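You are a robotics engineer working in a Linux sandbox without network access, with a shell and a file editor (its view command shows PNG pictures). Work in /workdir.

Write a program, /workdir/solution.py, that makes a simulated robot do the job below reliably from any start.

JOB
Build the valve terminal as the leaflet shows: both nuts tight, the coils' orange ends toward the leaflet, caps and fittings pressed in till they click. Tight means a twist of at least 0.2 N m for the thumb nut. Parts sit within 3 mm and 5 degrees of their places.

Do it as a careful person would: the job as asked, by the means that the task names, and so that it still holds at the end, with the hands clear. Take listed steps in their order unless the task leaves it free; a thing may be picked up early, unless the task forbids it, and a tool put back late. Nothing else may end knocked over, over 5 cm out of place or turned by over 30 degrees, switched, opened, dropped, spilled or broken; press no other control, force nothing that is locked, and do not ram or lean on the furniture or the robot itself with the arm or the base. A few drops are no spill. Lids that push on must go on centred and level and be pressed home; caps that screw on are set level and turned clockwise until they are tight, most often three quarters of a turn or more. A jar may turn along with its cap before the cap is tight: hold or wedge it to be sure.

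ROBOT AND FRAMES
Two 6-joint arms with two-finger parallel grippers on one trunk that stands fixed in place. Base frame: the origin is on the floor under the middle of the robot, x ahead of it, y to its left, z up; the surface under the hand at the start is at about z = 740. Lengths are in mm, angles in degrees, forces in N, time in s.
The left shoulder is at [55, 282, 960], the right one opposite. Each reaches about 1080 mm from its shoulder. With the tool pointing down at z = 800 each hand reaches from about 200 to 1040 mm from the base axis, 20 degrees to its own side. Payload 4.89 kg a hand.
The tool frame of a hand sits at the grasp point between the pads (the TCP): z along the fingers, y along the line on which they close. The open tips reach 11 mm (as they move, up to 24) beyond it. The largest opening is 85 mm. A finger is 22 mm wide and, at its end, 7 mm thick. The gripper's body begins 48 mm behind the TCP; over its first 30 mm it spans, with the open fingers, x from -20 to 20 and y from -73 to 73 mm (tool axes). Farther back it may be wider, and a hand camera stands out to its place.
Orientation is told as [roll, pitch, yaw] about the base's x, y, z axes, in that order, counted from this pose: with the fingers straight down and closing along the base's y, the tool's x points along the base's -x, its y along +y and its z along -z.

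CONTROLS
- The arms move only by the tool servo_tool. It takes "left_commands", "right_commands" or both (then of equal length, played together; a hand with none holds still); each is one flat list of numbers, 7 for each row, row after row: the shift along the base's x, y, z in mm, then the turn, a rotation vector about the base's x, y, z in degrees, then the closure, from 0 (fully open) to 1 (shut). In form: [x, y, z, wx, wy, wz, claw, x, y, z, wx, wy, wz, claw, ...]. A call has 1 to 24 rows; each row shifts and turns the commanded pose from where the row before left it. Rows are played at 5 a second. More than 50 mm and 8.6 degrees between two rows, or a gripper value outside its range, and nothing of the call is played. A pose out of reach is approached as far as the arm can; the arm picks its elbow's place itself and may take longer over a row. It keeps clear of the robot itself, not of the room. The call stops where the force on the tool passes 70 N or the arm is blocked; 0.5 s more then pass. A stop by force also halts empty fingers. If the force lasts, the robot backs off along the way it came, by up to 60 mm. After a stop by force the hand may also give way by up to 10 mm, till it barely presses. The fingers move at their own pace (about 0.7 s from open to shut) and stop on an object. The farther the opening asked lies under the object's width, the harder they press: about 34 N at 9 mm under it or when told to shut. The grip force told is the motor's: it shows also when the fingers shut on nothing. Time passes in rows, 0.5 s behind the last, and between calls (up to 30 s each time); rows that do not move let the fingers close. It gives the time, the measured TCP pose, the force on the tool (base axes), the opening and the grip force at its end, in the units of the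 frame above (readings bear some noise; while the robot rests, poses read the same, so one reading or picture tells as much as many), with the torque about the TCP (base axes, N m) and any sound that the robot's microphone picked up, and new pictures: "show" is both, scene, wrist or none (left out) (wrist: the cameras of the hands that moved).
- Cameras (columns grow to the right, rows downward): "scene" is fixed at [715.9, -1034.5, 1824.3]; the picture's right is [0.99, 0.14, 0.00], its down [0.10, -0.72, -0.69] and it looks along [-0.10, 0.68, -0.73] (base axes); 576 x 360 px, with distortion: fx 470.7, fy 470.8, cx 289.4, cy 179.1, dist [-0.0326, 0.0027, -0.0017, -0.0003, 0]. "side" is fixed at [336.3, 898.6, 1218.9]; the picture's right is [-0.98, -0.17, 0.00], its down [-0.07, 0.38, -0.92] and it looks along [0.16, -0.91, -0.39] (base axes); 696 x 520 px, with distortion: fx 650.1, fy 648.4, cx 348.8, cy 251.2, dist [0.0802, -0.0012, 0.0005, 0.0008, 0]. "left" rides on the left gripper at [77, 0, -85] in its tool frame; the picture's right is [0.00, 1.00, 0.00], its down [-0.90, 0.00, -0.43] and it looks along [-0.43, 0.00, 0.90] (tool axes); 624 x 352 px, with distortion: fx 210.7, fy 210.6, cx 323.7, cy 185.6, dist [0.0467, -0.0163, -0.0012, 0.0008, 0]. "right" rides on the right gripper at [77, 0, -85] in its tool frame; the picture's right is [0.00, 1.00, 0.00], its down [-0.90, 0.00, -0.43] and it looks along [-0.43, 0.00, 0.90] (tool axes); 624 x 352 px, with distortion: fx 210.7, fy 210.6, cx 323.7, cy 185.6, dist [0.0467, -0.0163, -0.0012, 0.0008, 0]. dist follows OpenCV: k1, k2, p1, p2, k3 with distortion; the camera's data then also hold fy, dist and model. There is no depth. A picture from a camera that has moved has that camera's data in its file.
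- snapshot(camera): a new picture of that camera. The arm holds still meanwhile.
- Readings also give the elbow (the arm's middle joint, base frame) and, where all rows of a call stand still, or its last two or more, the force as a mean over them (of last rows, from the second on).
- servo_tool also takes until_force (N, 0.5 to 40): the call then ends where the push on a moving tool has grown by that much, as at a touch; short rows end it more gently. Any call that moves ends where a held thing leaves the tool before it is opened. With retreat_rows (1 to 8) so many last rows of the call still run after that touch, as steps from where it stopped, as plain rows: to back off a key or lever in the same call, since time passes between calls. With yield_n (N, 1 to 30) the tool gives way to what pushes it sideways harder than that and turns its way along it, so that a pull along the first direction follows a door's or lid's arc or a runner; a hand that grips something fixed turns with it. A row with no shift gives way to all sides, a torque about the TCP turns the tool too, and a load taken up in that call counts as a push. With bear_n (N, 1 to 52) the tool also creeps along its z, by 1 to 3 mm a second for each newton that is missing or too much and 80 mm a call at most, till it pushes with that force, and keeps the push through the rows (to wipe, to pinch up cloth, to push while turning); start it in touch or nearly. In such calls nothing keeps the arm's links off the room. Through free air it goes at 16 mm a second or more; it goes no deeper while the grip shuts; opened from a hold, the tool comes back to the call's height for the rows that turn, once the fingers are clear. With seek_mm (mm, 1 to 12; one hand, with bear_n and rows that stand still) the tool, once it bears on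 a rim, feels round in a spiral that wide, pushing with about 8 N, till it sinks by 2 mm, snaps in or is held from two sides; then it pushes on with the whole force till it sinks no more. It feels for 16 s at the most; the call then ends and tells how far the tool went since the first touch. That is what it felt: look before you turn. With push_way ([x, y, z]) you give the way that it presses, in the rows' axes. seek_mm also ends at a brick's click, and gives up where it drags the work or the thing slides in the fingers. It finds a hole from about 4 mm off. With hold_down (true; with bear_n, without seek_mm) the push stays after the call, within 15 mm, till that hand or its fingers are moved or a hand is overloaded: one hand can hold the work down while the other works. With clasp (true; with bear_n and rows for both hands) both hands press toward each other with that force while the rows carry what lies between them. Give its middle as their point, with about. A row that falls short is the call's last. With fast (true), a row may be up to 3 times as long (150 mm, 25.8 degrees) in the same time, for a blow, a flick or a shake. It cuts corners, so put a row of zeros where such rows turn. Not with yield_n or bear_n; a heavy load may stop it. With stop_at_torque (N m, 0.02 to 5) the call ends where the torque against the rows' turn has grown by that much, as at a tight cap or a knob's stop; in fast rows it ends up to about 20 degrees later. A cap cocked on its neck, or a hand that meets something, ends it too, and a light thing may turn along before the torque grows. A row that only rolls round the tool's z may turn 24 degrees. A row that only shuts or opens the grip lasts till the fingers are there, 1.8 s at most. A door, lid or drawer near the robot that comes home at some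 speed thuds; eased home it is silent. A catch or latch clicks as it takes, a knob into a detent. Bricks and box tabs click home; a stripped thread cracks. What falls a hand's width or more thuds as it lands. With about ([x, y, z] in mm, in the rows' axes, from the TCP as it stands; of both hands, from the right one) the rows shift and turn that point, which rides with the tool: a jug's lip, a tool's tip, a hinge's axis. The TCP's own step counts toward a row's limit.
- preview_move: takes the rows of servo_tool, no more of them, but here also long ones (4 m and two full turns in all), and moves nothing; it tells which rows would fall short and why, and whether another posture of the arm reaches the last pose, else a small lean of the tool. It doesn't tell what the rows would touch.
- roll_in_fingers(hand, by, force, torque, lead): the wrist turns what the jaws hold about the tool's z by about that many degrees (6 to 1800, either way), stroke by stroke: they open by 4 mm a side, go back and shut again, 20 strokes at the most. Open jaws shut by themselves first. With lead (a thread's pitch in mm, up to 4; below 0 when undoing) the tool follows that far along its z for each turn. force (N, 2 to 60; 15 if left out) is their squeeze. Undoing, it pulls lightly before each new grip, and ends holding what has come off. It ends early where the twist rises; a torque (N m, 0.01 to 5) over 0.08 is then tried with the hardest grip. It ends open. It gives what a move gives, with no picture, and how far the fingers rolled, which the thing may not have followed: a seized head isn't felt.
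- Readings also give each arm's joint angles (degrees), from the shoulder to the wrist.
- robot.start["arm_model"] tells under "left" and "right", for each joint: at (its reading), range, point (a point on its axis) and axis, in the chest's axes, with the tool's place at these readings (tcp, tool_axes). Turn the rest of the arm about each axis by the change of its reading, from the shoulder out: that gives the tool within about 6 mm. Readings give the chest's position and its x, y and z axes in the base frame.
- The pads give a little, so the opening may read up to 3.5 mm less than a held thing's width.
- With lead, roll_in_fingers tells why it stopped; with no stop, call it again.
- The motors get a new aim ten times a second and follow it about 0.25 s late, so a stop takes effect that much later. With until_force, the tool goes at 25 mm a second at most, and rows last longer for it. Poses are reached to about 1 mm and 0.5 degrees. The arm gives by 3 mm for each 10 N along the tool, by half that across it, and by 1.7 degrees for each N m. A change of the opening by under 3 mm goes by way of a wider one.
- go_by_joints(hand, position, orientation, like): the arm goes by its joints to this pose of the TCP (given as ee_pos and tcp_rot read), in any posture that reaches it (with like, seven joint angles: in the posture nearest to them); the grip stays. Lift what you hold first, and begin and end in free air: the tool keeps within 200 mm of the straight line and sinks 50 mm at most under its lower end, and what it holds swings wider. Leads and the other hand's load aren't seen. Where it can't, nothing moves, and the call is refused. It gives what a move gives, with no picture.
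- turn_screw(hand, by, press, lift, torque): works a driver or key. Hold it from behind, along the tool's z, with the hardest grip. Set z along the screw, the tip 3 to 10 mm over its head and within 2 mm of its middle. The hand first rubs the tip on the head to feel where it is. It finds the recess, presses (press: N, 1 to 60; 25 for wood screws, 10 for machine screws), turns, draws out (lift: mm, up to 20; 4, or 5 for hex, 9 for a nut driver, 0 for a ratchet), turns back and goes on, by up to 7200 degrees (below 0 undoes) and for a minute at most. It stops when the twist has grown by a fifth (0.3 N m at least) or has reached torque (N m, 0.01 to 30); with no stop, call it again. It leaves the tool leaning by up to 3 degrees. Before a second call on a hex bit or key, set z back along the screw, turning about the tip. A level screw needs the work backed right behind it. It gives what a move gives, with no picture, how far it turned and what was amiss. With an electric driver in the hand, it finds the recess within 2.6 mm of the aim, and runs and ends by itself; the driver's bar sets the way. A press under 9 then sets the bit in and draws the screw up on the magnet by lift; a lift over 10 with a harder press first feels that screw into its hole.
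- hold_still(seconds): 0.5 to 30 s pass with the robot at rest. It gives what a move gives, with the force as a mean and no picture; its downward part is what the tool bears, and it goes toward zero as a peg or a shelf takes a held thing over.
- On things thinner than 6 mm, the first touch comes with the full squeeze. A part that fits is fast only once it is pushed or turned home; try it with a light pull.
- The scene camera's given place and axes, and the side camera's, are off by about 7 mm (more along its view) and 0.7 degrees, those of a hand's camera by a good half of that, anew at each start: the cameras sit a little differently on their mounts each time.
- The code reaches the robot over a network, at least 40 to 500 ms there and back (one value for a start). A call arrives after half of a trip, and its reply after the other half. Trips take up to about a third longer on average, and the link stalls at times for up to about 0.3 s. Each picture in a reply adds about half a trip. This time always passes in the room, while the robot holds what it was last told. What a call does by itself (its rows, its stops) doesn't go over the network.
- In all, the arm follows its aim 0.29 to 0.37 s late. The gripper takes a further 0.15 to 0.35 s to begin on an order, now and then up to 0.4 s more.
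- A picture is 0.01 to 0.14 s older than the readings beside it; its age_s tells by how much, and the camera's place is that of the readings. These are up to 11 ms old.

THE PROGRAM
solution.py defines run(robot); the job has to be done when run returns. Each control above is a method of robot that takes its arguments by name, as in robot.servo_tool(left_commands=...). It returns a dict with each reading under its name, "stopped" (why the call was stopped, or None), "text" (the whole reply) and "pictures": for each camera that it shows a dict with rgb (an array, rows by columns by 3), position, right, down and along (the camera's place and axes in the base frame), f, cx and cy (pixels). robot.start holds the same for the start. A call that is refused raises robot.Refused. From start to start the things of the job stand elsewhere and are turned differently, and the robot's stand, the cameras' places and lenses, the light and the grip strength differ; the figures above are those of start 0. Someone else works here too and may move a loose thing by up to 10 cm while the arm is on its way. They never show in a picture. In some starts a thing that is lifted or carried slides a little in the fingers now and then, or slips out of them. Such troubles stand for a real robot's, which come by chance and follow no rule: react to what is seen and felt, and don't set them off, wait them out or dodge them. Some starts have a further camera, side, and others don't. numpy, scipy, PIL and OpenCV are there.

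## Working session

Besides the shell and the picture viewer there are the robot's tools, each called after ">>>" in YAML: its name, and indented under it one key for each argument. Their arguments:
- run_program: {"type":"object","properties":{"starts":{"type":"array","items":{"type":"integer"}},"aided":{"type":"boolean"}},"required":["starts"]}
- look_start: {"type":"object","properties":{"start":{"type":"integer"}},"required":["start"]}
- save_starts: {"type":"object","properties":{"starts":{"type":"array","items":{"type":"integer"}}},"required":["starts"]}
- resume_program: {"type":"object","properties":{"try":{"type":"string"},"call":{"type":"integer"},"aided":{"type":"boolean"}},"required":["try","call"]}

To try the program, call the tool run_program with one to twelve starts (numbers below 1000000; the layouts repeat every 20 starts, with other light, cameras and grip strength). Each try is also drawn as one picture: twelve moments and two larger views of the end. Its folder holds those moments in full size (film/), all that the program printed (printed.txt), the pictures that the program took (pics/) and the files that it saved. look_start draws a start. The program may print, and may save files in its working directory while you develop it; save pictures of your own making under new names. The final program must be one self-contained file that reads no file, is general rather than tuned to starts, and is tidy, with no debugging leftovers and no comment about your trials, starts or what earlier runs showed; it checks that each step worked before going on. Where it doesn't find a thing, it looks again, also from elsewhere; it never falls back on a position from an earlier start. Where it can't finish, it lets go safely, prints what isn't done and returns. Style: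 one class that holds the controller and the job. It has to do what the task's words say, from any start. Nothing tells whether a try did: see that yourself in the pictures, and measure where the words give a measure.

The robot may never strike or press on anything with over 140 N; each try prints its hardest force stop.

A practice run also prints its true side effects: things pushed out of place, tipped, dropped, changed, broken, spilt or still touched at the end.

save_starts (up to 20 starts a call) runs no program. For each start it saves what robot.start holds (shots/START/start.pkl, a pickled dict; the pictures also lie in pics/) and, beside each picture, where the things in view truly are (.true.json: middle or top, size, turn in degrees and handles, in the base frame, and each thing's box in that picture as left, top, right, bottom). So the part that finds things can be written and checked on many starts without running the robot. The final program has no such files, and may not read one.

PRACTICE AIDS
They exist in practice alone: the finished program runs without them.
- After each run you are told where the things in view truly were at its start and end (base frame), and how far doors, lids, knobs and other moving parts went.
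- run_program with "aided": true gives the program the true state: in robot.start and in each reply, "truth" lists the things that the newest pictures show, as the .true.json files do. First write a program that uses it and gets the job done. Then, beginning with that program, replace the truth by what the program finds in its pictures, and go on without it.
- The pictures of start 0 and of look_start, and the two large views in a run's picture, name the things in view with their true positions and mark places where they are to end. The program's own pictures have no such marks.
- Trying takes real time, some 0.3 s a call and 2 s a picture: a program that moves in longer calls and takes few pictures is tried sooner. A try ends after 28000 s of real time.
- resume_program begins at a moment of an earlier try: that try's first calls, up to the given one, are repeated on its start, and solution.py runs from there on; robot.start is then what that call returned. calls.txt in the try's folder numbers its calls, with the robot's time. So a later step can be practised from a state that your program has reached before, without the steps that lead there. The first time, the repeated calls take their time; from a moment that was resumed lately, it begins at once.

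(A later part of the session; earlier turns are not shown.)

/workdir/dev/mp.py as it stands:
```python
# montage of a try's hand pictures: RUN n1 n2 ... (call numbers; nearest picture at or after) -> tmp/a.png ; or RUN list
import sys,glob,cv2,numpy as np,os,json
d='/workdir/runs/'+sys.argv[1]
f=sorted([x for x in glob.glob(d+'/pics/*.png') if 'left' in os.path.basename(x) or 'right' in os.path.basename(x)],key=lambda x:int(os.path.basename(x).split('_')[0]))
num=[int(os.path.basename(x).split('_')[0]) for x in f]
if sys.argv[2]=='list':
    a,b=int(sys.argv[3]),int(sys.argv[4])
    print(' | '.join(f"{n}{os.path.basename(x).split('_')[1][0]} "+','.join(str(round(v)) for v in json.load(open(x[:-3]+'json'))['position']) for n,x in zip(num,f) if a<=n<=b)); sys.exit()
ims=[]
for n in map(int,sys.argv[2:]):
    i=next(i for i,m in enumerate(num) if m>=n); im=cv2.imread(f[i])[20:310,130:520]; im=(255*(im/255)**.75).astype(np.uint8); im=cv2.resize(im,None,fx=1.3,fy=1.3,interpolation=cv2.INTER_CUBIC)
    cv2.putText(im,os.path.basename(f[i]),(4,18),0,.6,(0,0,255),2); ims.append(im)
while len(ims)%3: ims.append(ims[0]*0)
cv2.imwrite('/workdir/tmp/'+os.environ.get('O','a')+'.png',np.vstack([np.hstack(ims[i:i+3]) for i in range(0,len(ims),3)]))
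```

>>> run_program:
  starts: [301,302,304,305,306,308,309,311,312,313,317,318]

```text
start 301: the program ran to its end; ended at 1360 s after 549 calls; force stops 0; side effects: none; picture: runs/028_start301/film.png
truly, at the start (base frame, mm): blue solenoid valve middle [707.0, 421.0, 772.0], turned 33.0 degrees; solenoid coil middle [446.0, -252.0, 753.0], turned 0.0 degrees; white solenoid valve middle [628.0, 243.0, 776.0], turned -61.0 degrees; solenoid coil middle [564.0, -391.0, 757.0], turned 66.0 degrees; white solenoid valve middle [490.0, 389.0, 772.0], turned 100.0 degrees; solenoid coil middle [629.0, -464.0, 753.0], turned -51.0 degrees; blue solenoid valve middle [840.0, 279.0, 772.0], turned -174.0 degrees; solenoid coil middle [846.0, -340.0, 753.0], turned -4.0 degrees; clamp bar middle [640.0, -64.0, 745.0], turned -88.0 degrees; red coil cap middle [391.0, -28.0, 747.0], turned 90.0 degrees; red coil cap middle [655.0, 105.0, 747.0], turned -3.0 degrees; red coil cap middle [458.0, -117.0, 747.0], turned -152.0 degrees; red coil cap middle [794.0, -303.0, 747.0], turned -94.0 degrees; thumb nut middle [734.0, -55.0, 751.0], turned 126.0 degrees; thumb nut middle [456.0, 38.0, 747.0], turned 138.0 degrees; exhaust silencer middle [708.0, -264.0, 751.0], turned 126.0 degrees
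truly, at the end (base frame, mm): blue solenoid valve middle [542.0, -135.0, 796.0], turned -90.0 degrees; solenoid coil middle [580.0, -35.0, 805.0], turned -90.0 degrees; white solenoid valve middle [542.0, -35.0, 796.0], turned -90.0 degrees; solenoid coil middle [580.0, -135.0, 805.0], turned -90.0 degrees; white solenoid valve middle [542.0, -85.0, 796.0], turned -91.0 degrees; solenoid coil middle [580.0, 15.0, 805.0], turned -90.0 degrees; blue solenoid valve middle [542.0, 15.0, 796.0], turned -91.0 degrees; solenoid coil middle [581.0, -86.0, 805.0], turned -91.0 degrees; clamp bar middle [535.0, -60.0, 797.0], turned -90.0 degrees; red coil cap middle [574.0, 15.0, 825.0], turned 79.0 degrees; red coil cap middle [574.0, -135.0, 825.0], turned 4.0 degrees; red coil cap middle [574.0, -35.0, 825.0], turned -124.0 degrees; red coil cap middle [574.0, -86.0, 825.0], turned -84.0 degrees; thumb nut middle [536.0, -176.0, 810.0], turned 111.0 degrees; thumb nut middle [535.0, 56.0, 810.0], turned 123.0 degrees; exhaust silencer middle [524.0, 96.0, 775.0], turned -12.0 degrees
The valve terminal is built.

start 302: the program ran to its end; ended at 1512 s after 541 calls; force stops 0; side effects: none; picture: runs/028_start302/film.png
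truly, at the start (base frame, mm): blue solenoid valve middle [689.0, 324.0, 772.0], turned 83.0 degrees; solenoid coil middle [624.0, -364.0, 755.0], turned 24.0 degrees; white solenoid valve middle [717.0, 32.0, 772.0], turned -126.0 degrees; solenoid coil middle [518.0, -507.0, 753.0], turned 54.0 degrees; white solenoid valve middle [798.0, 178.0, 776.0], turned -90.0 degrees; solenoid coil middle [421.0, -317.0, 753.0], turned 79.0 degrees; blue solenoid valve middle [689.0, 110.0, 776.0], turned -88.0 degrees; solenoid coil middle [538.0, -605.0, 753.0], turned -82.0 degrees; clamp bar middle [712.0, -194.0, 745.0], turned 90.0 degrees; red coil cap middle [927.0, 100.0, 747.0], turned -132.0 degrees; red coil cap middle [846.0, -23.0, 751.0], turned -73.0 degrees; red coil cap middle [547.0, -58.0, 747.0], turned 96.0 degrees; red coil cap middle [554.0, -322.0, 747.0], turned -135.0 degrees; thumb nut middle [956.0, -440.0, 747.0], turned -157.0 degrees; thumb nut middle [839.0, -189.0, 751.0], turned -93.0 degrees; exhaust silencer middle [697.0, -356.0, 765.0], turned -38.0 degrees
truly, at the end (base frame, mm): blue solenoid valve middle [642.0, -234.0, 796.0], turned -89.0 degrees; solenoid coil middle [680.0, -186.0, 805.0], turned -90.0 degrees; white solenoid valve middle [642.0, -185.0, 796.0], turned -90.0 degrees; solenoid coil middle [680.0, -134.0, 805.0], turned -89.0 degrees; white solenoid valve middle [642.0, -134.0, 796.0], turned -90.0 degrees; solenoid coil middle [680.0, -234.0, 805.0], turned -89.0 degrees; blue solenoid valve middle [642.0, -85.0, 796.0], turned -89.0 degrees; solenoid coil middle [681.0, -84.0, 805.0], turned -90.0 degrees; clamp bar middle [635.0, -159.0, 797.0], turned 90.0 degrees; red coil cap middle [674.0, -234.0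, 825.0], turned -153.0 degrees; red coil cap middle [674.0, -185.0, 825.0], turned -10.0 degrees; red coil cap middle [674.0, -134.0, 825.0], turned 150.0 degrees; red coil cap middle [674.0, -84.0, 825.0], turned -127.0 degrees; thumb nut middle [636.0, -276.0, 810.0], turned 150.0 degrees; thumb nut middle [636.0, -44.0, 810.0], turned -88.0 degrees; exhaust silencer middle [624.0, -4.0, 775.0], turned 59.0 degrees
The valve terminal is built.

start 304: the program ran to its end; ended at 1416 s after 475 calls; force stops 0; side effects: none; picture: runs/028_start304/film.png
truly, at the start (base frame, mm): blue solenoid valve middle [444.0, -83.0, 772.0], turned -16.0 degrees; solenoid coil middle [411.0, -343.0, 753.0], turned 33.0 degrees; white solenoid valve middle [603.0, 306.0, 772.0], turned 180.0 degrees; solenoid coil middle [851.0, -471.0, 753.0], turned -94.0 degrees; white solenoid valve middle [838.0, 257.0, 772.0], turned 72.0 degrees; solenoid coil middle [353.0, -488.0, 753.0], turned 177.0 degrees; blue solenoid valve middle [421.0, 60.0, 772.0], turned -163.0 degrees; solenoid coil middle [397.0, -251.0, 753.0], turned 115.0 degrees; clamp bar middle [613.0, -244.0, 745.0], turned -91.0 degrees; red coil cap middle [816.0, 76.0, 747.0], turned -111.0 degrees; red coil cap middle [731.0, -168.0, 751.0], turned -51.0 degrees; red coil cap middle [716.0, -64.0, 751.0], turned 24.0 degrees; red coil cap middle [677.0, -213.0, 747.0], turned 162.0 degrees; thumb nut middle [718.0, -258.0, 751.0], turned 84.0 degrees; thumb nut middle [740.0, -121.0, 751.0], turned -27.0 degrees; exhaust silencer middle [793.0, -421.0, 765.0], turned -61.0 degrees
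truly, at the end (base frame, mm): blue solenoid valve middle [541.0, -85.0, 796.0], turned -90.0 degrees; solenoid coil middle [580.0, -185.0, 805.0], turned -90.0 degrees; white solenoid valve middle [542.0, -135.0, 796.0], turned -90.0 degrees; solenoid coil middle [580.0, -86.0, 805.0], turned -90.0 degrees; white solenoid valve middle [542.0, -185.0, 796.0], turned -90.0 degrees; solenoid coil middle [580.0, -236.0, 805.0], turned -89.0 degrees; blue solenoid valve middle [542.0, -235.0, 796.0], turned -91.0 degrees; solenoid coil middle [580.0, -135.0, 805.0], turned -89.0 degrees; clamp bar middle [536.0, -161.0, 797.0], turned -90.0 degrees; red coil cap middle [574.0, -185.0, 825.0], turned -140.0 degrees; red coil cap middle [573.0, -86.0, 825.0], turned -52.0 degrees; red coil cap middle [574.0, -134.0, 825.0], turned 34.0 degrees; red coil cap middle [574.0, -235.0, 825.0], turned 167.0 degrees; thumb nut middle [536.0, -44.0, 810.0], turned 84.0 degrees; thumb nut middle [535.0, -276.0, 810.0], turned -69.0 degrees; exhaust silencer middle [524.0, -4.0, 775.0], turned 56.0 degrees
The valve terminal is built.

start 305: the program ran to its end; ended at 1383 s after 498 calls; force stops 0; side effects: none; picture: runs/028_start305/film.png
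truly, at the start (base frame, mm): blue solenoid valve middle [861.0, 383.0, 772.0], turned 155.0 degrees; solenoid coil middle [666.0, -460.0, 753.0], turned -58.0 degrees; white solenoid valve middle [682.0, 212.0, 776.0], turned -90.0 degrees; solenoid coil middle [748.0, -306.0, 757.0], turned 123.0 degrees; white solenoid valve middle [674.0, 394.0, 772.0], turned 25.0 degrees; solenoid coil middle [546.0, -428.0, 753.0], turned 158.0 degrees; blue solenoid valve middle [503.0, 49.0, 772.0], turned 25.0 degrees; solenoid coil middle [935.0, -302.0, 753.0], turned 131.0 degrees; clamp bar middle [739.0, -60.0, 745.0], turned -90.0 degrees; red coil cap middle [707.0, 13.0, 747.0], turned -164.0 degrees; red coil cap middle [814.0, 10.0, 751.0], turned 165.0 degrees; red coil cap middle [531.0, -92.0, 747.0], turned -130.0 degrees; red coil cap middle [808.0, -194.0, 751.0], turned -99.0 degrees; thumb nut middle [819.0, 89.0, 751.0], turned 71.0 degrees; thumb nut middle [716.0, -229.0, 747.0], turned 162.0 degrees; exhaust silencer middle [585.0, -201.0, 765.0], turned 51.0 degrees
truly, at the end (base frame, mm): blue solenoid valve middle [642.0, -135.0, 796.0], turned -89.0 degrees; solenoid coil middle [680.0, 15.0, 805.0], turned -89.0 degrees; white solenoid valve middle [642.0, -35.0, 796.0], turned -90.0 degrees; solenoid coil middle [680.0, -85.0, 805.0], turned -90.0 degrees; white solenoid valve middle [642.0, -85.0, 796.0], turned -90.0 degrees; solenoid coil middle [681.0, -35.0, 805.0], turned -90.0 degrees; blue solenoid valve middle [642.0, 15.0, 796.0], turned -90.0 degrees; solenoid coil middle [680.0, -134.0, 805.0], turned -89.0 degrees; clamp bar middle [635.0, -59.0, 797.0], turned -90.0 degrees; red coil cap middle [674.0, -134.0, 825.0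], turned -131.0 degrees; red coil cap middle [674.0, -85.0, 825.0], turned 172.0 degrees; red coil cap middle [674.0, 15.0, 825.0], turned -81.0 degrees; red coil cap middle [674.0, -35.0, 825.0], turned -143.0 degrees; thumb nut middle [635.0, -176.0, 810.0], turned 19.0 degrees; thumb nut middle [636.0, 56.0, 810.0], turned 177.0 degrees; exhaust silencer middle [672.0, 96.0, 775.0], turned 75.0 degrees
The valve terminal is built.

start 306: the program ran to its end; ended at 1535 s after 575 calls; force stops 0; side effects: none; picture: runs/028_start306/film.png
truly, at the start (base frame, mm): blue solenoid valve middle [929.0, 257.0, 772.0], turned 110.0 degrees; solenoid coil middle [433.0, -355.0, 753.0], turned -102.0 degrees; white solenoid valve middle [497.0, 304.0, 776.0], turned -123.0 degrees; solenoid coil middle [631.0, -266.0, 753.0], turned -149.0 degrees; white solenoid valve middle [631.0, 296.0, 776.0], turned -123.0 degrees; solenoid coil middle [500.0, -444.0, 753.0], turned -130.0 degrees; blue solenoid valve middle [595.0, 240.0, 776.0], turned -123.0 degrees; solenoid coil middle [588.0, -333.0, 757.0], turned -40.0 degrees; clamp bar middle [684.0, -22.0, 745.0], turned -90.0 degrees; red coil cap middle [731.0, 116.0, 751.0], turned 52.0 degrees; red coil cap middle [523.0, -147.0, 747.0], turned 165.0 degrees; red coil cap middle [733.0, 70.0, 751.0], turned 52.0 degrees; red coil cap middle [408.0, -152.0, 747.0], turned -50.0 degrees; thumb nut middle [675.0, -216.0, 747.0], turned 91.0 degrees; thumb nut middle [738.0, -256.0, 747.0], turned 79.0 degrees; exhaust silencer middle [944.0, -331.0, 765.0], turned 134.0 degrees
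truly, at the end (base frame, mm): blue solenoid valve middle [592.0, -135.0, 796.0], turned -90.0 degrees; solenoid coil middle [630.0, -85.0, 805.0], turned -90.0 degrees; white solenoid valve middle [592.0, -35.0, 796.0], turned -90.0 degrees; solenoid coil middle [631.0, -136.0, 805.0], turned -90.0 degrees; white solenoid valve middle [592.0, -85.0, 796.0], turned -90.0 degrees; solenoid coil middle [631.0, 15.0, 805.0], turned -90.0 degrees; blue solenoid valve middle [592.0, 15.0, 796.0], turned -90.0 degrees; solenoid coil middle [630.0, -35.0, 805.0], turned -90.0 degrees; clamp bar middle [586.0, -61.0, 797.0], turned -90.0 degrees; red coil cap middle [624.0, -136.0, 825.0], turned -26.0 degrees; red coil cap middle [624.0, -35.0, 825.0], turned -176.0 degrees; red coil cap middle [624.0, -85.0, 825.0], turned 67.0 degrees; red coil cap middle [624.0, 15.0, 825.0], turned 36.0 degrees; thumb nut middle [586.0, 56.0, 810.0], turned 105.0 degrees; thumb nut middle [585.0, -176.0, 810.0], turned -18.0 degrees; exhaust silencer middle [574.0, 96.0, 775.0], turned 22.0 degrees
Trouble: the coil could not be taken.
The valve terminal is built.

start 308: the program ran to its end; ended at 2702 s after 779 calls; force stops 0; side effects: none; picture: runs/028_start308/film.png
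truly, at the start (base frame, mm): blue solenoid valve middle [593.0, 200.0, 776.0], turned -89.0 degrees; solenoid coil middle [651.0, -437.0, 757.0], turned 97.0 degrees; white solenoid valve middle [668.0, 138.0, 776.0], turned -76.0 degrees; solenoid coil middle [377.0, -249.0, 753.0], turned -173.0 degrees; white solenoid valve middle [504.0, 220.0, 772.0], turned 1.0 degrees; solenoid coil middle [854.0, -358.0, 753.0], turned -128.0 degrees; blue solenoid valve middle [689.0, 339.0, 772.0], turned 86.0 degrees; solenoid coil middle [596.0, -517.0, 753.0], turned 135.0 degrees; clamp bar middle [688.0, -95.0, 745.0], turned -90.0 degrees; red coil cap middle [792.0, 14.0, 751.0], turned -45.0 degrees; red coil cap middle [793.0, -97.0, 751.0], turned 75.0 degrees; red coil cap middle [499.0, -8.0, 747.0], turned 154.0 degrees; red coil cap middle [407.0, -169.0, 747.0], turned -23.0 degrees; thumb nut middle [520.0, -200.0, 747.0], turned -131.0 degrees; thumb nut middle [474.0, -134.0, 747.0], turned 47.0 degrees; exhaust silencer middle [654.0, -274.0, 765.0], turned 109.0 degrees
truly, at the end (base frame, mm): blue solenoid valve middle [592.0, -35.0, 796.0], turned -90.0 degrees; solenoid coil middle [630.0, -135.0, 805.0], turned -90.0 degrees; white solenoid valve middle [592.0, -85.0, 796.0], turned -90.0 degrees; solenoid coil middle [630.0, -35.0, 805.0], turned -90.0 degrees; white solenoid valve middle [592.0, -135.0, 796.0], turned -90.0 degrees; solenoid coil middle [630.0, -85.0, 805.0], turned -90.0 degrees; blue solenoid valve middle [592.0, -185.0, 796.0], turned -90.0 degrees; solenoid coil middle [630.0, -184.0, 805.0], turned -88.0 degrees; clamp bar middle [586.0, -111.0, 797.0], turned -90.0 degrees; red coil cap middle [624.0, -185.0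, 825.0], turned -33.0 degrees; red coil cap middle [624.0, -135.0, 825.0], turned 87.0 degrees; red coil cap middle [624.0, -85.0, 825.0], turned -118.0 degrees; red coil cap middle [624.0, -35.0, 825.0], turned -7.0 degrees; thumb nut middle [586.0, -226.0, 810.0], turned -173.0 degrees; thumb nut middle [585.0, 6.0, 810.0], turned 28.0 degrees; exhaust silencer middle [574.0, 46.0, 775.0], turned -160.0 degrees
Trouble: the blue valve slipped out of the fingers.
Trouble: the coil slipped out of the fingers.
Trouble: the coil slipped out of the fingers.
Trouble: the coil is the other way up.
Trouble: the coil slipped out of the fingers.
Trouble: the coil is the other way up.
The valve terminal is built.

start 309: the program ran to its end; ended at 1416 s after 521 calls; force stops 0; side effects: none; picture: runs/028_start309/film.png
truly, at the start (base frame, mm): blue solenoid valve middle [976.0, 106.0, 772.0], turned -178.0 degrees; solenoid coil middle [568.0, -580.0, 753.0], turned 49.0 degrees; white solenoid valve middle [686.0, 167.0, 776.0], turned 141.0 degrees; solenoid coil middle [496.0, -133.0, 753.0], turned 177.0 degrees; white solenoid valve middle [734.0, 315.0, 772.0], turned -76.0 degrees; solenoid coil middle [677.0, -474.0, 757.0], turned 79.0 degrees; blue solenoid valve middle [832.0, 138.0, 776.0], turned -22.0 degrees; solenoid coil middle [733.0, -478.0, 757.0], turned -73.0 degrees; clamp bar middle [739.0, -117.0, 745.0], turned 93.0 degrees; red coil cap middle [561.0, -22.0, 747.0], turned -158.0 degrees; red coil cap middle [793.0, -100.0, 751.0], turned 21.0 degrees; red coil cap middle [557.0, -69.0, 747.0], turned 54.0 degrees; red coil cap middle [551.0, -150.0, 747.0], turned -131.0 degrees; thumb nut middle [933.0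, -478.0, 747.0], turned -96.0 degrees; thumb nut middle [955.0, -583.0, 747.0], turned -180.0 degrees; exhaust silencer middle [761.0, -573.0, 765.0], turned -130.0 degrees
truly, at the end (base frame, mm): blue solenoid valve middle [642.0, -235.0, 796.0], turned -90.0 degrees; solenoid coil middle [680.0, -235.0, 805.0], turned -90.0 degrees; white solenoid valve middle [642.0, -185.0, 796.0], turned -89.0 degrees; solenoid coil middle [680.0, -135.0, 805.0], turned -91.0 degrees; white solenoid valve middle [642.0, -135.0, 796.0], turned -90.0 degrees; solenoid coil middle [680.0, -185.0, 805.0], turned -91.0 degrees; blue solenoid valve middle [641.0, -85.0, 796.0], turned -91.0 degrees; solenoid coil middle [680.0, -85.0, 805.0], turned -90.0 degrees; clamp bar middle [635.0, -160.0, 797.0], turned 90.0 degrees; red coil cap middle [674.0, -136.0, 825.0], turned 180.0 degrees; red coil cap middle [674.0, -235.0, 825.0], turned 57.0 degrees; red coil cap middle [674.0, -185.0, 825.0], turned 67.0 degrees; red coil cap middle [673.0, -86.0, 825.0], turned -104.0 degrees; thumb nut middle [635.0, -44.0, 810.0], turned -48.0 degrees; thumb nut middle [636.0, -276.0, 810.0], turned 169.0 degrees; exhaust silencer middle [672.0, -4.0, 775.0], turned -81.0 degrees
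The valve terminal is built.

start 311: the program ran to its end; ended at 1465 s after 488 calls; force stops 0; side effects: none; picture: runs/028_start311/film.png
truly, at the start (base frame, mm): blue solenoid valve middle [711.0, 448.0, 772.0], turned -92.0 degrees; solenoid coil middle [664.0, -296.0, 757.0], turned 100.0 degrees; white solenoid valve middle [661.0, 320.0, 776.0], turned 94.0 degrees; solenoid coil middle [486.0, -71.0, 753.0], turned -25.0 degrees; white solenoid valve middle [859.0, 375.0, 772.0], turned 85.0 degrees; solenoid coil middle [730.0, -180.0, 753.0], turned 101.0 degrees; blue solenoid valve middle [784.0, 249.0, 776.0], turned -90.0 degrees; solenoid coil middle [482.0, -293.0, 753.0], turned 81.0 degrees; clamp bar middle [739.0, -10.0, 745.0], turned -90.0 degrees; red coil cap middle [957.0, 280.0, 747.0], turned -82.0 degrees; red coil cap middle [471.0, 2.0, 747.0], turned -13.0 degrees; red coil cap middle [931.0, 325.0, 747.0], turned -69.0 degrees; red coil cap middle [708.0, 49.0, 747.0], turned 88.0 degrees; thumb nut middle [864.0, -32.0, 752.0], turned -177.0 degrees; thumb nut middle [831.0, 146.0, 751.0], turned 131.0 degrees; exhaust silencer middle [891.0, -311.0, 765.0], turned -4.0 degrees
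truly, at the end (base frame, mm): blue solenoid valve middle [642.0, 65.0, 796.0], turned -90.0 degrees; solenoid coil middle [679.0, 14.0, 805.0], turned -90.0 degrees; white solenoid valve middle [641.0, 15.0, 796.0], turned -90.0 degrees; solenoid coil middle [680.0, 65.0, 805.0], turned -90.0 degrees; white solenoid valve middle [642.0, -35.0, 796.0], turned -90.0 degrees; solenoid coil middle [680.0, -85.0, 805.0], turned -90.0 degrees; blue solenoid valve middle [642.0, -85.0, 796.0], turned -90.0 degrees; solenoid coil middle [680.0, -36.0, 805.0], turned -90.0 degrees; clamp bar middle [636.0, -10.0, 797.0], turned -90.0 degrees; red coil cap middle [674.0, -35.0, 825.0], turned -53.0 degrees; red coil cap middle [674.0, 65.0, 825.0], turned -20.0 degrees; red coil cap middle [673.0, 14.0, 825.0], turned -107.0 degrees; red coil cap middle [674.0, -85.0, 825.0], turned 142.0 degrees; thumb nut middle [635.0, -126.0, 810.0], turned 99.0 degrees; thumb nut middle [635.0, 106.0, 810.0], turned 94.0 degrees; exhaust silencer middle [672.0, 146.0, 775.0], turned 34.0 degrees
The valve terminal is built.

start 312: the program ran to its end; ended at 1801 s after 586 calls; force stops 0; side effects: none; picture: runs/028_start312/film.png
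truly, at the start (base frame, mm): blue solenoid valve middle [544.0, 382.0, 772.0], turned -81.0 degrees; solenoid coil middle [408.0, -214.0, 753.0], turned 91.0 degrees; white solenoid valve middle [708.0, 222.0, 776.0], turned -98.0 degrees; solenoid coil middle [527.0, -36.0, 753.0], turned -99.0 degrees; white solenoid valve middle [905.0, 328.0, 772.0], turned -159.0 degrees; solenoid coil middle [908.0, -357.0, 753.0], turned 90.0 degrees; blue solenoid valve middle [643.0, 384.0, 772.0], turned 149.0 degrees; solenoid coil middle [492.0, -295.0, 753.0], turned 21.0 degrees; clamp bar middle [686.0, -93.0, 745.0], turned -88.0 degrees; red coil cap middle [742.0, -78.0, 751.0], turned 28.0 degrees; red coil cap middle [776.0, -163.0, 751.0], turned -78.0 degrees; red coil cap middle [502.0, 138.0, 747.0], turned -18.0 degrees; red coil cap middle [840.0, -310.0, 747.0], turned -178.0 degrees; thumb nut middle [661.0, 93.0, 747.0], turned -32.0 degrees; thumb nut middle [523.0, -125.0, 747.0], turned 107.0 degrees; exhaust silencer middle [525.0, -245.0, 748.0], turned 69.0 degrees
truly, at the end (base frame, mm): blue solenoid valve middle [592.0, 15.0, 796.0], turned -91.0 degrees; solenoid coil middle [630.0, -84.0, 805.0], turned -89.0 degrees; white solenoid valve middle [592.0, -35.0, 796.0], turned -90.0 degrees; solenoid coil middle [630.0, 14.0, 805.0], turned -91.0 degrees; white solenoid valve middle [592.0, -85.0, 796.0], turned -90.0 degrees; solenoid coil middle [630.0, -135.0, 805.0], turned -90.0 degrees; blue solenoid valve middle [591.0, -135.0, 796.0], turned -90.0 degrees; solenoid coil middle [630.0, -36.0, 805.0], turned -90.0 degrees; clamp bar middle [585.0, -59.0, 797.0], turned -90.0 degrees; red coil cap middle [624.0, -84.0, 825.0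], turned 43.0 degrees; red coil cap middle [624.0, -35.0, 825.0], turned -2.0 degrees; red coil cap middle [624.0, 14.0, 825.0], turned -29.0 degrees; red coil cap middle [624.0, -135.0, 825.0], turned -132.0 degrees; thumb nut middle [586.0, -176.0, 810.0], turned -36.0 degrees; thumb nut middle [586.0, 56.0, 810.0], turned 107.0 degrees; exhaust silencer middle [574.0, 96.0, 775.0], turned 117.0 degrees
Trouble: the coil could not be taken.
The valve terminal is built.

start 313: the program ran to its end; ended at 1563 s after 541 calls; force stops 0; side effects: none; picture: runs/028_start313/film.png
truly, at the start (base frame, mm): blue solenoid valve middle [692.0, 239.0, 776.0], turned -42.0 degrees; solenoid coil middle [543.0, -144.0, 753.0], turned 108.0 degrees; white solenoid valve middle [791.0, 388.0, 772.0], turned 3.0 degrees; solenoid coil middle [692.0, -467.0, 753.0], turned 78.0 degrees; white solenoid valve middle [964.0, 231.0, 772.0], turned 63.0 degrees; solenoid coil middle [482.0, -283.0, 753.0], turned -99.0 degrees; blue solenoid valve middle [623.0, 399.0, 772.0], turned -18.0 degrees; solenoid coil middle [554.0, -69.0, 753.0], turned 155.0 degrees; clamp bar middle [738.0, -65.0, 745.0], turned -89.0 degrees; red coil cap middle [895.0, 172.0, 747.0], turned -6.0 degrees; red coil cap middle [723.0, 138.0, 747.0], turned -12.0 degrees; red coil cap middle [729.0, -234.0, 747.0], turned -30.0 degrees; red coil cap middle [829.0, 68.0, 751.0], turned 26.0 degrees; thumb nut middle [495.0, -36.0, 747.0], turned 98.0 degrees; thumb nut middle [928.0, -355.0, 747.0], turned -133.0 degrees; exhaust silencer middle [707.0, -139.0, 765.0], turned -169.0 degrees
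truly, at the end (base frame, mm): blue solenoid valve middle [642.0, -135.0, 796.0], turned -90.0 degrees; solenoid coil middle [681.0, -86.0, 805.0], turned -90.0 degrees; white solenoid valve middle [642.0, -35.0, 796.0], turned -90.0 degrees; solenoid coil middle [680.0, -136.0, 805.0], turned -90.0 degrees; white solenoid valve middle [642.0, -85.0, 796.0], turned -91.0 degrees; solenoid coil middle [681.0, 14.0, 805.0], turned -90.0 degrees; blue solenoid valve middle [642.0, 15.0, 796.0], turned -90.0 degrees; solenoid coil middle [680.0, -36.0, 805.0], turned -90.0 degrees; clamp bar middle [635.0, -60.0, 797.0], turned -90.0 degrees; red coil cap middle [674.0, -135.0, 825.0], turned -11.0 degrees; red coil cap middle [674.0, -85.0, 825.0], turned 18.0 degrees; red coil cap middle [674.0, 15.0, 825.0], turned 34.0 degrees; red coil cap middle [674.0, -36.0, 825.0], turned -69.0 degrees; thumb nut middle [635.0, 56.0, 810.0], turned 62.0 degrees; thumb nut middle [635.0, -176.0, 810.0], turned -139.0 degrees; exhaust silencer middle [624.0, 96.0, 775.0], turned -91.0 degrees
Trouble: the nut could not be taken.
The valve terminal is built.

start 317: the program ran to its end; ended at 1673 s after 488 calls; force stops 0; side effects: none; picture: runs/028_start317/film.png
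truly, at the start (base frame, mm): blue solenoid valve middle [728.0, 321.0, 772.0], turned 110.0 degrees; solenoid coil middle [408.0, -378.0, 753.0], turned -17.0 degrees; white solenoid valve middle [458.0, -11.0, 772.0], turned -121.0 degrees; solenoid coil middle [500.0, -254.0, 753.0], turned -18.0 degrees; white solenoid valve middle [589.0, 191.0, 776.0], turned -46.0 degrees; solenoid coil middle [664.0, -473.0, 757.0], turned -91.0 degrees; blue solenoid valve middle [706.0, 150.0, 776.0], turned -94.0 degrees; solenoid coil middle [487.0, -92.0, 753.0], turned -11.0 degrees; clamp bar middle [675.0, -89.0, 745.0], turned -87.0 degrees; red coil cap middle [511.0, 307.0, 747.0], turned -142.0 degrees; red coil cap middle [834.0, 138.0, 747.0], turned -156.0 degrees; red coil cap middle [537.0, 4.0, 747.0], turned 150.0 degrees; red coil cap middle [688.0, -268.0, 747.0], turned 153.0 degrees; thumb nut middle [732.0, -84.0, 752.0], turned 166.0 degrees; thumb nut middle [788.0, -308.0, 747.0], turned 93.0 degrees; exhaust silencer middle [929.0, -381.0, 765.0], turned -170.0 degrees
truly, at the end (base frame, mm): blue solenoid valve middle [592.0, -185.0, 796.0], turned -90.0 degrees; solenoid coil middle [630.0, -185.0, 805.0], turned -90.0 degrees; white solenoid valve middle [592.0, -85.0, 796.0], turned -90.0 degrees; solenoid coil middle [631.0, -85.0, 805.0], turned -90.0 degrees; white solenoid valve middle [592.0, -135.0, 796.0], turned -90.0 degrees; solenoid coil middle [630.0, -135.0, 805.0], turned -90.0 degrees; blue solenoid valve middle [592.0, -35.0, 796.0], turned -90.0 degrees; solenoid coil middle [630.0, -35.0, 805.0], turned -90.0 degrees; clamp bar middle [585.0, -110.0, 797.0], turned -90.0 degrees; red coil cap middle [624.0, -85.0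, 825.0], turned 133.0 degrees; red coil cap middle [624.0, -135.0, 825.0], turned 103.0 degrees; red coil cap middle [624.0, -185.0, 825.0], turned 160.0 degrees; red coil cap middle [624.0, -35.0, 825.0], turned -177.0 degrees; thumb nut middle [585.0, -226.0, 810.0], turned 164.0 degrees; thumb nut middle [586.0, 6.0, 810.0], turned 16.0 degrees; exhaust silencer middle [574.0, 46.0, 775.0], turned -31.0 degrees
Trouble: the nut is not where it was.
The valve terminal is built.

start 318: the program ran to its end; ended at 1388 s after 464 calls; force stops 0; side effects: none; picture: runs/028_start318/film.png
truly, at the start (base frame, mm): blue solenoid valve middle [391.0, 338.0, 772.0], turned -150.0 degrees; solenoid coil middle [412.0, 61.0, 753.0], turned -19.0 degrees; white solenoid valve middle [582.0, 312.0, 776.0], turned -90.0 degrees; solenoid coil middle [638.0, -114.0, 753.0], turned 98.0 degrees; white solenoid valve middle [794.0, 475.0, 772.0], turned -93.0 degrees; solenoid coil middle [374.0, -244.0, 753.0], turned -175.0 degrees; blue solenoid valve middle [604.0, 373.0, 776.0], turned -112.0 degrees; solenoid coil middle [373.0, -170.0, 753.0], turned 36.0 degrees; clamp bar middle [631.0, 61.0, 745.0], turned -96.0 degrees; red coil cap middle [438.0, 141.0, 747.0], turned -152.0 degrees; red coil cap middle [490.0, 47.0, 747.0], turned -20.0 degrees; red coil cap middle [393.0, 141.0, 747.0], turned -95.0 degrees; red coil cap middle [718.0, 139.0, 751.0], turned -111.0 degrees; thumb nut middle [713.0, 238.0, 749.0], turned 71.0 degrees; thumb nut middle [615.0, -372.0, 747.0], turned 175.0 degrees; exhaust silencer middle [434.0, -134.0, 765.0], turned -148.0 degrees
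truly, at the end (base frame, mm): blue solenoid valve middle [542.0, -35.0, 796.0], turned -90.0 degrees; solenoid coil middle [580.0, 65.0, 805.0], turned -90.0 degrees; white solenoid valve middle [542.0, 65.0, 796.0], turned -90.0 degrees; solenoid coil middle [580.0, -35.0, 805.0], turned -90.0 degrees; white solenoid valve middle [542.0, 15.0, 796.0], turned -91.0 degrees; solenoid coil middle [580.0, 116.0, 805.0], turned -90.0 degrees; blue solenoid valve middle [542.0, 115.0, 796.0], turned -90.0 degrees; solenoid coil middle [580.0, 14.0, 805.0], turned -90.0 degrees; clamp bar middle [536.0, 41.0, 797.0], turned -90.0 degrees; red coil cap middle [574.0, 116.0, 825.0], turned -145.0 degrees; red coil cap middle [574.0, -34.0, 825.0], turned -131.0 degrees; red coil cap middle [574.0, 64.0, 825.0], turned -107.0 degrees; red coil cap middle [574.0, 15.0, 825.0], turned -123.0 degrees; thumb nut middle [535.0, -76.0, 810.0], turned 98.0 degrees; thumb nut middle [535.0, 156.0, 810.0], turned -88.0 degrees; exhaust silencer middle [572.0, 196.0, 775.0], turned -89.0 degrees
The valve terminal is built.
```

```bash
cd /workdir; cat dev/ends.py dev/twists.py; python3 dev/ends.py 028 0 6; ls runs/028_start301 runs/028_start301/film | head -40
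```

```text
# end views of all tries of a run: last audit pictures -> tmp/a.png
import sys,glob,cv2,numpy as np,os
ds=sorted(glob.glob(f'/workdir/runs/{sys.argv[1]}_*'))[int(sys.argv[2]):int(sys.argv[3])]
rows=[]
for d in ds:
    f=sorted([x for x in glob.glob(d+'/pics/*.png') if 'left' in x or 'right' in x],key=lambda x:int(os.path.basename(x).split('_')[0]))
    ims=[cv2.imread(x)[20:300,110:540] for x in (f[-6],f[-4],f[-2])]
    im=np.hstack(ims); cv2.putText(im,os.path.basename(d),(4,18),0,.6,(0,0,255),2); rows.append(im)
cv2.imwrite('/workdir/tmp/a.png',np.vstack(rows))
import pickle,glob,sys,re,numpy as np
for d in sorted(glob.glob(f'/workdir/runs/{sys.argv[1]}_*')):
    f=open(d+'/replies.pkl','rb'); pickle.load(f); out=[]; rest=[]
    while True:
        try: name,kw,r=pickle.load(f)
        except EOFError: break
        h=kw.get('hand') or ('left' if 'left_commands' in kw else 'right'); c=kw.get(h+'_commands',[])
        if name=='roll_in_fingers':
            m=re.search(r'rolled[^0-9-]*(-?\d+)',r['text']); out.append('\n   roll %s %s: '%(m and m.group(1),'TORQUE' if 'rose to the torque' in r['text'] else 'slip' if 'slip' in r['text'] else ''))
        elif len(c)==7 and c[5]==-3.5: out.append('%d '%round(100*r[h+'_torque'][2])); g=r[h+'_finger_force']
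        elif name=='servo_tool' and r[h+'_grip_width']<1: rest.append(r[h+'_torque'][2])
    print(d[-3:],'grip',g,'rest %.3f+-%.3f'%(np.mean(rest),np.std(rest)),''.join(out))
runs/028_start301:
calls.txt
film
film.png
pics
printed.txt
solution.py

runs/028_start301/film:
00_0s.png
01_25s.png
02_57s.png
03_157s.png
04_201s.png
05_251s.png
06_314s.png
07_392s.png
08_602s.png
09_926s.png
10_1142s.png
11_1360s.png
```

View /workdir/tmp/a.png

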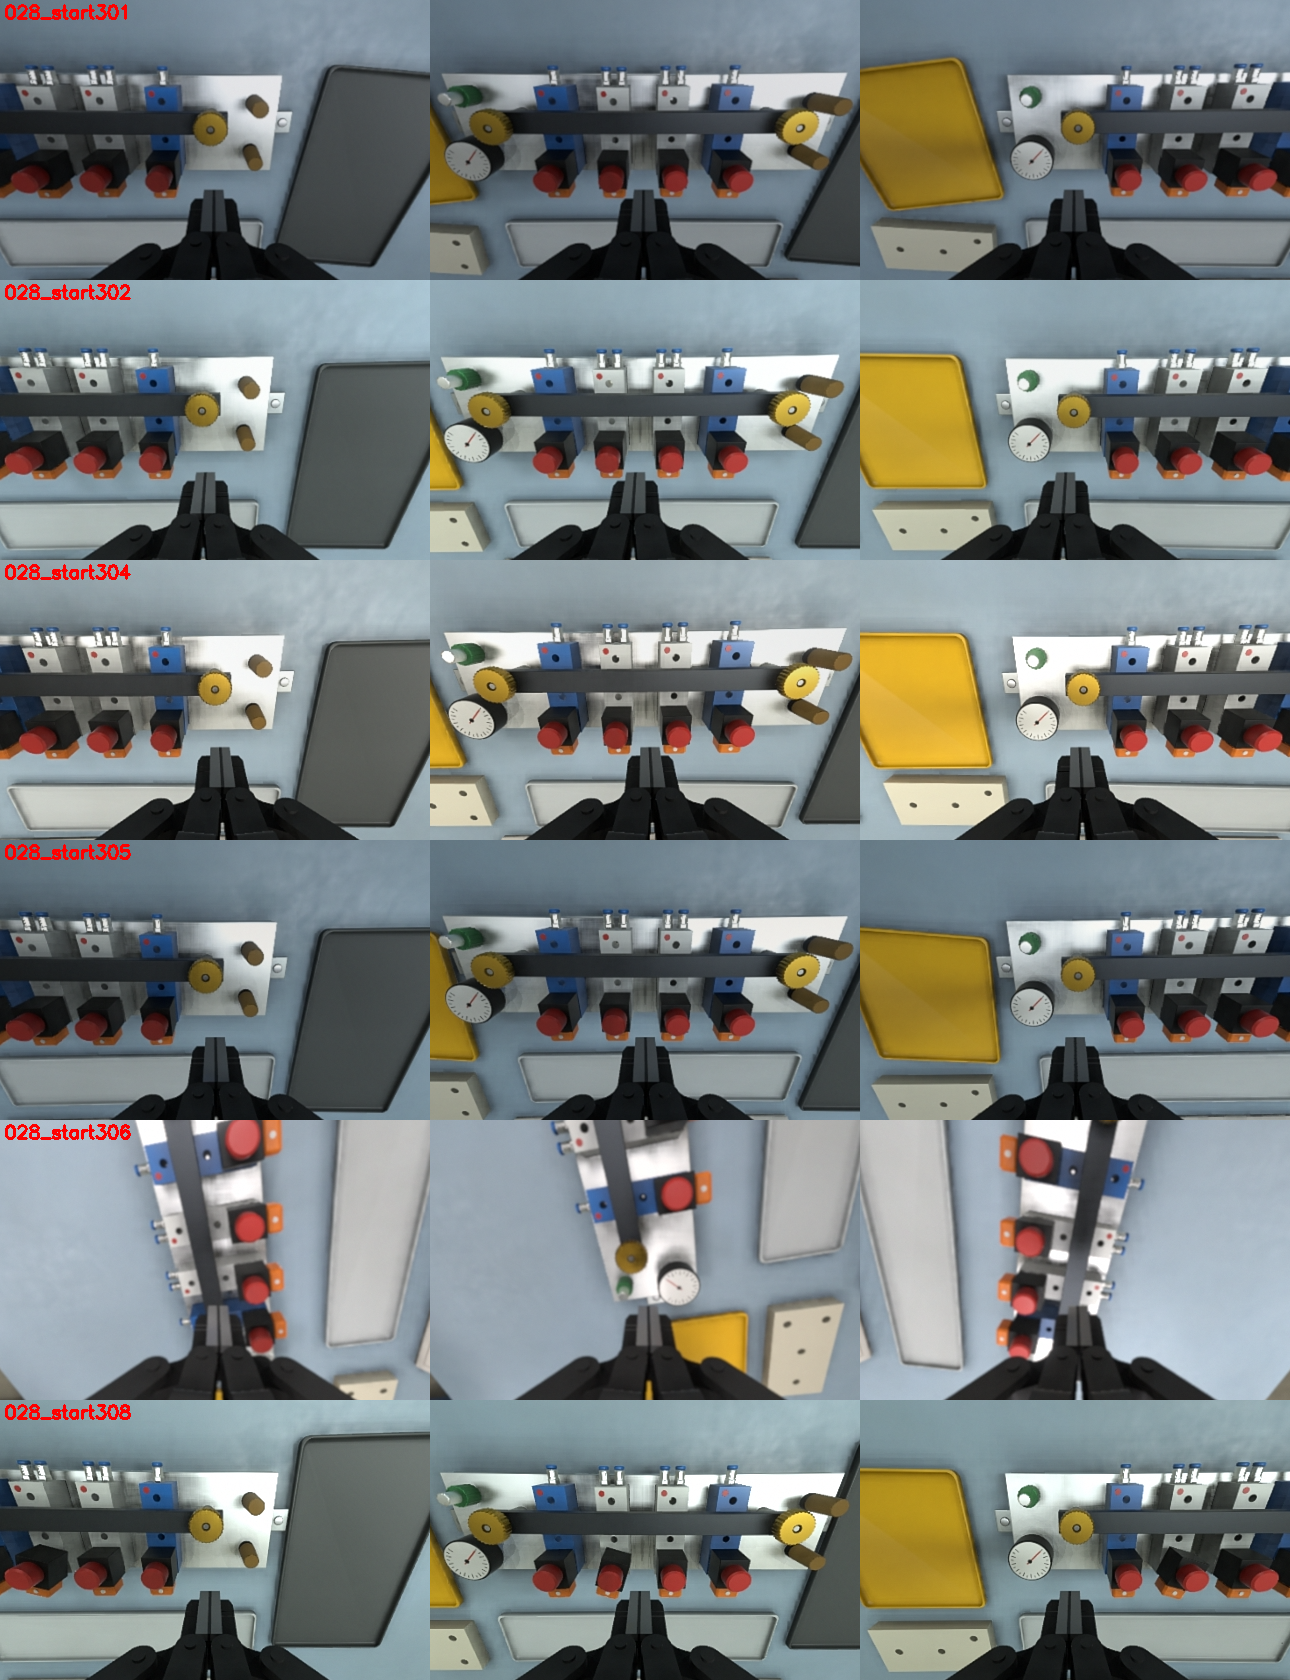

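```bash
cd /workdir && python3 dev/ends.py 028 6 12; python3 dev/mp.py 028_start306 list 690 900; python3 - <<'E'
import glob,os,cv2,numpy as np
f=sorted([x for x in glob.glob('/workdir/runs/028_start306/pics/*.png') if 'left' in x or 'right' in x],key=lambda x:int(os.path.basename(x).split('_')[0]))
cv2.imwrite('/workdir/tmp/b.png',np.hstack([cv2.imread(x)[20:300,110:540] for x in (f[-9],f[-7],f[-5])]))
E
```

```text
(no output)
```

View /workdir/tmp/a.png

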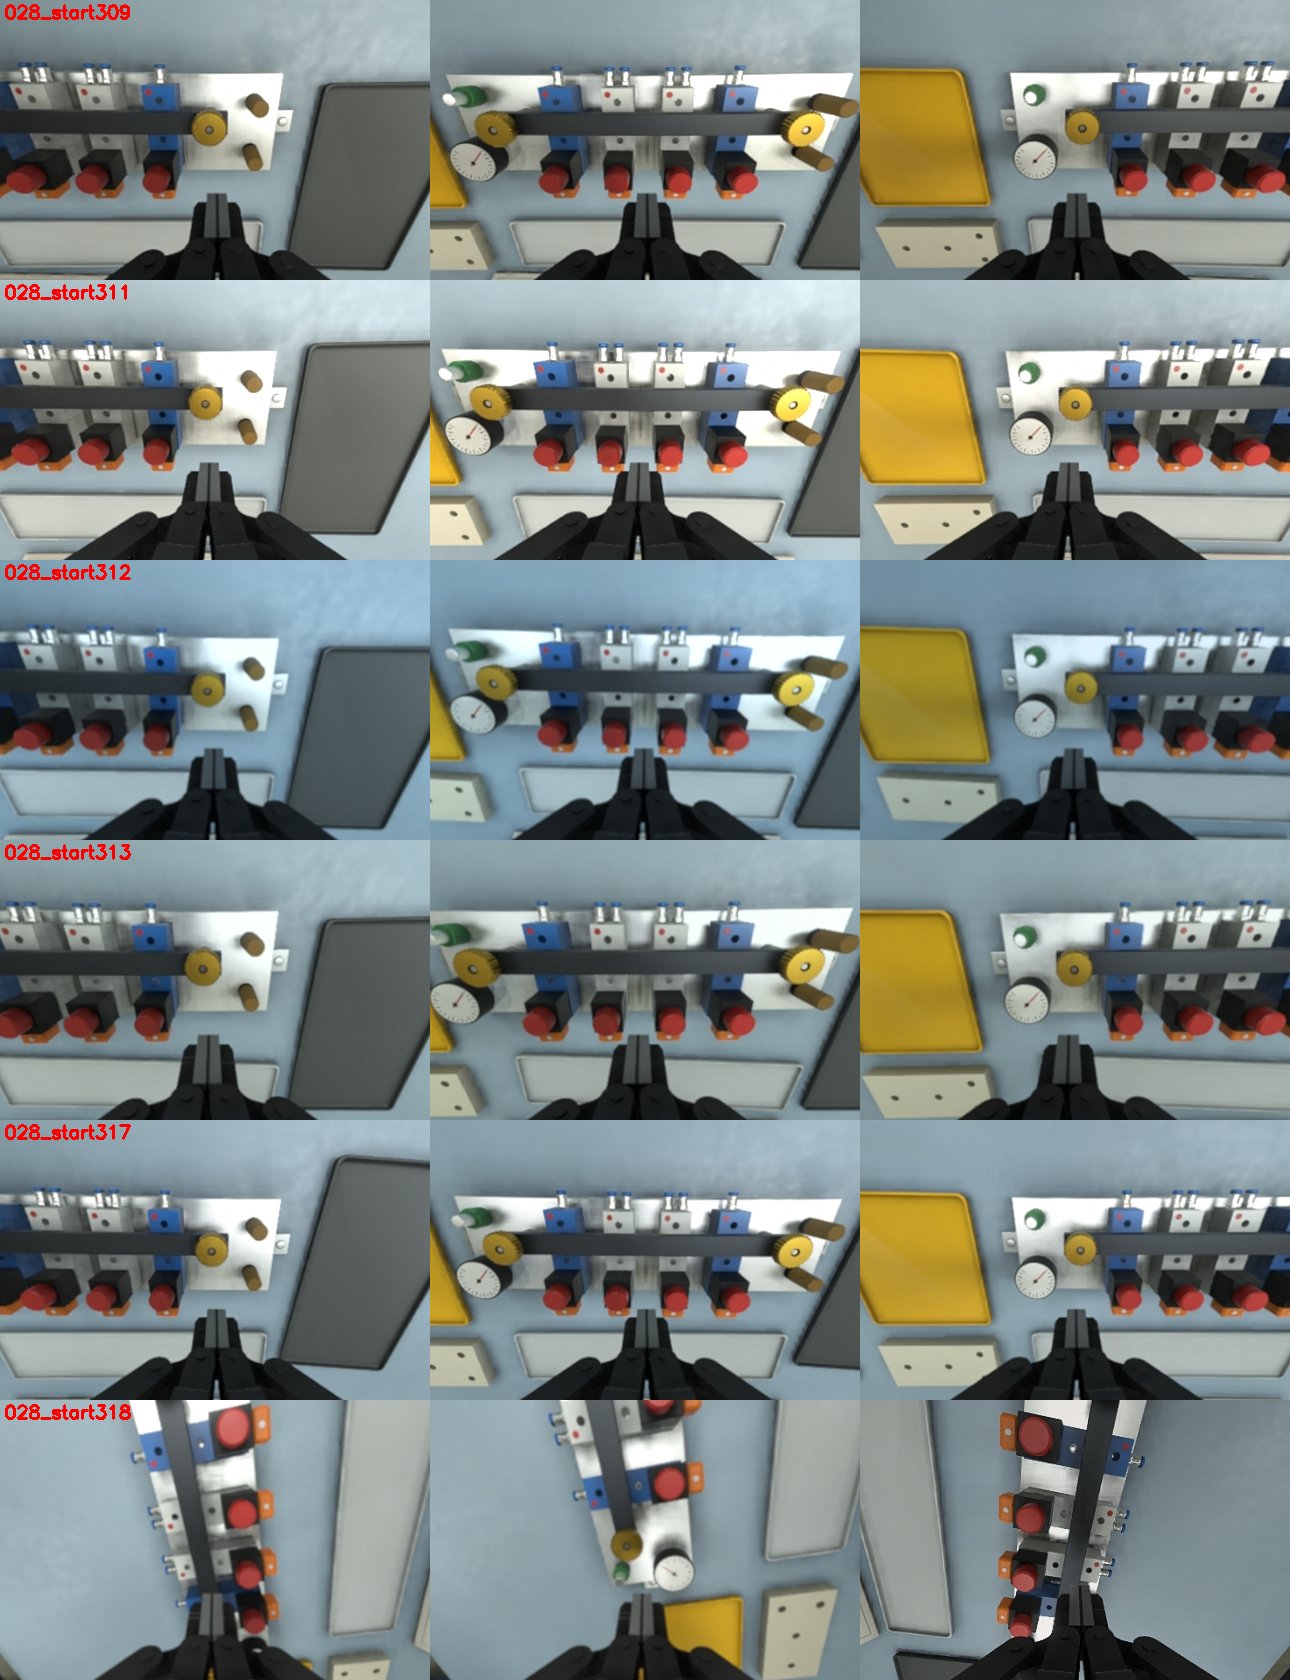

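View /workdir/tmp/b.png

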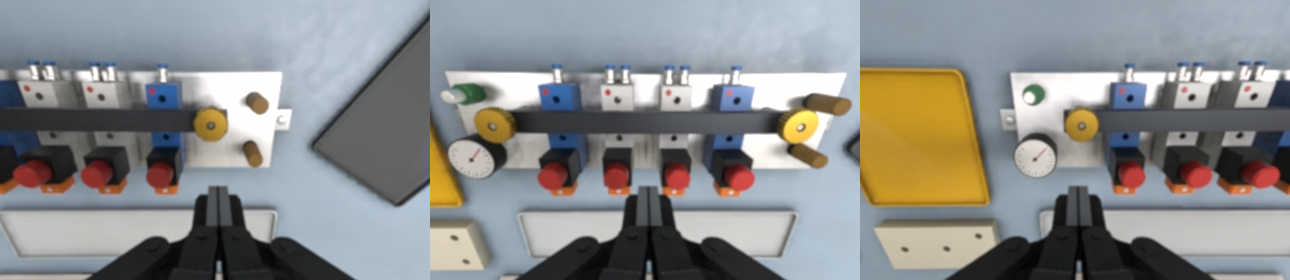

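>>> save_starts:
  starts: [301,302,304,305,306,308,309,311,312,313,317,318]

```text
shots/301: start.pkl, pics/000_scene.true.json, pics/000_right.true.json, pics/000_left.true.json, pics/000_side.true.json
shots/302: start.pkl, pics/000_scene.true.json, pics/000_right.true.json, pics/000_left.true.json, pics/000_side.true.json
shots/304: start.pkl, pics/000_scene.true.json, pics/000_right.true.json, pics/000_left.true.json, pics/000_side.true.json
shots/305: start.pkl, pics/000_scene.true.json, pics/000_right.true.json, pics/000_left.true.json, pics/000_side.true.json
shots/306: start.pkl, pics/000_scene.true.json, pics/000_right.true.json, pics/000_left.true.json, pics/000_side.true.json
shots/308: start.pkl, pics/000_scene.true.json, pics/000_right.true.json, pics/000_left.true.json, pics/000_side.true.json
shots/309: start.pkl, pics/000_scene.true.json, pics/000_right.true.json, pics/000_left.true.json, pics/000_side.true.json
shots/311: start.pkl, pics/000_scene.true.json, pics/000_right.true.json, pics/000_left.true.json, pics/000_side.true.json
shots/312: start.pkl, pics/000_scene.true.json, pics/000_right.true.json, pics/000_left.true.json, pics/000_side.true.json
shots/313: start.pkl, pics/000_scene.true.json, pics/000_right.true.json, pics/000_left.true.json, pics/000_side.true.json
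shots/317: start.pkl, pics/000_scene.true.json, pics/000_right.true.json, pics/000_left.true.json, pics/000_side.true.json
shots/318: start.pkl, pics/000_scene.true.json, pics/000_right.true.json, pics/000_left.true.json, pics/000_side.true.json
```

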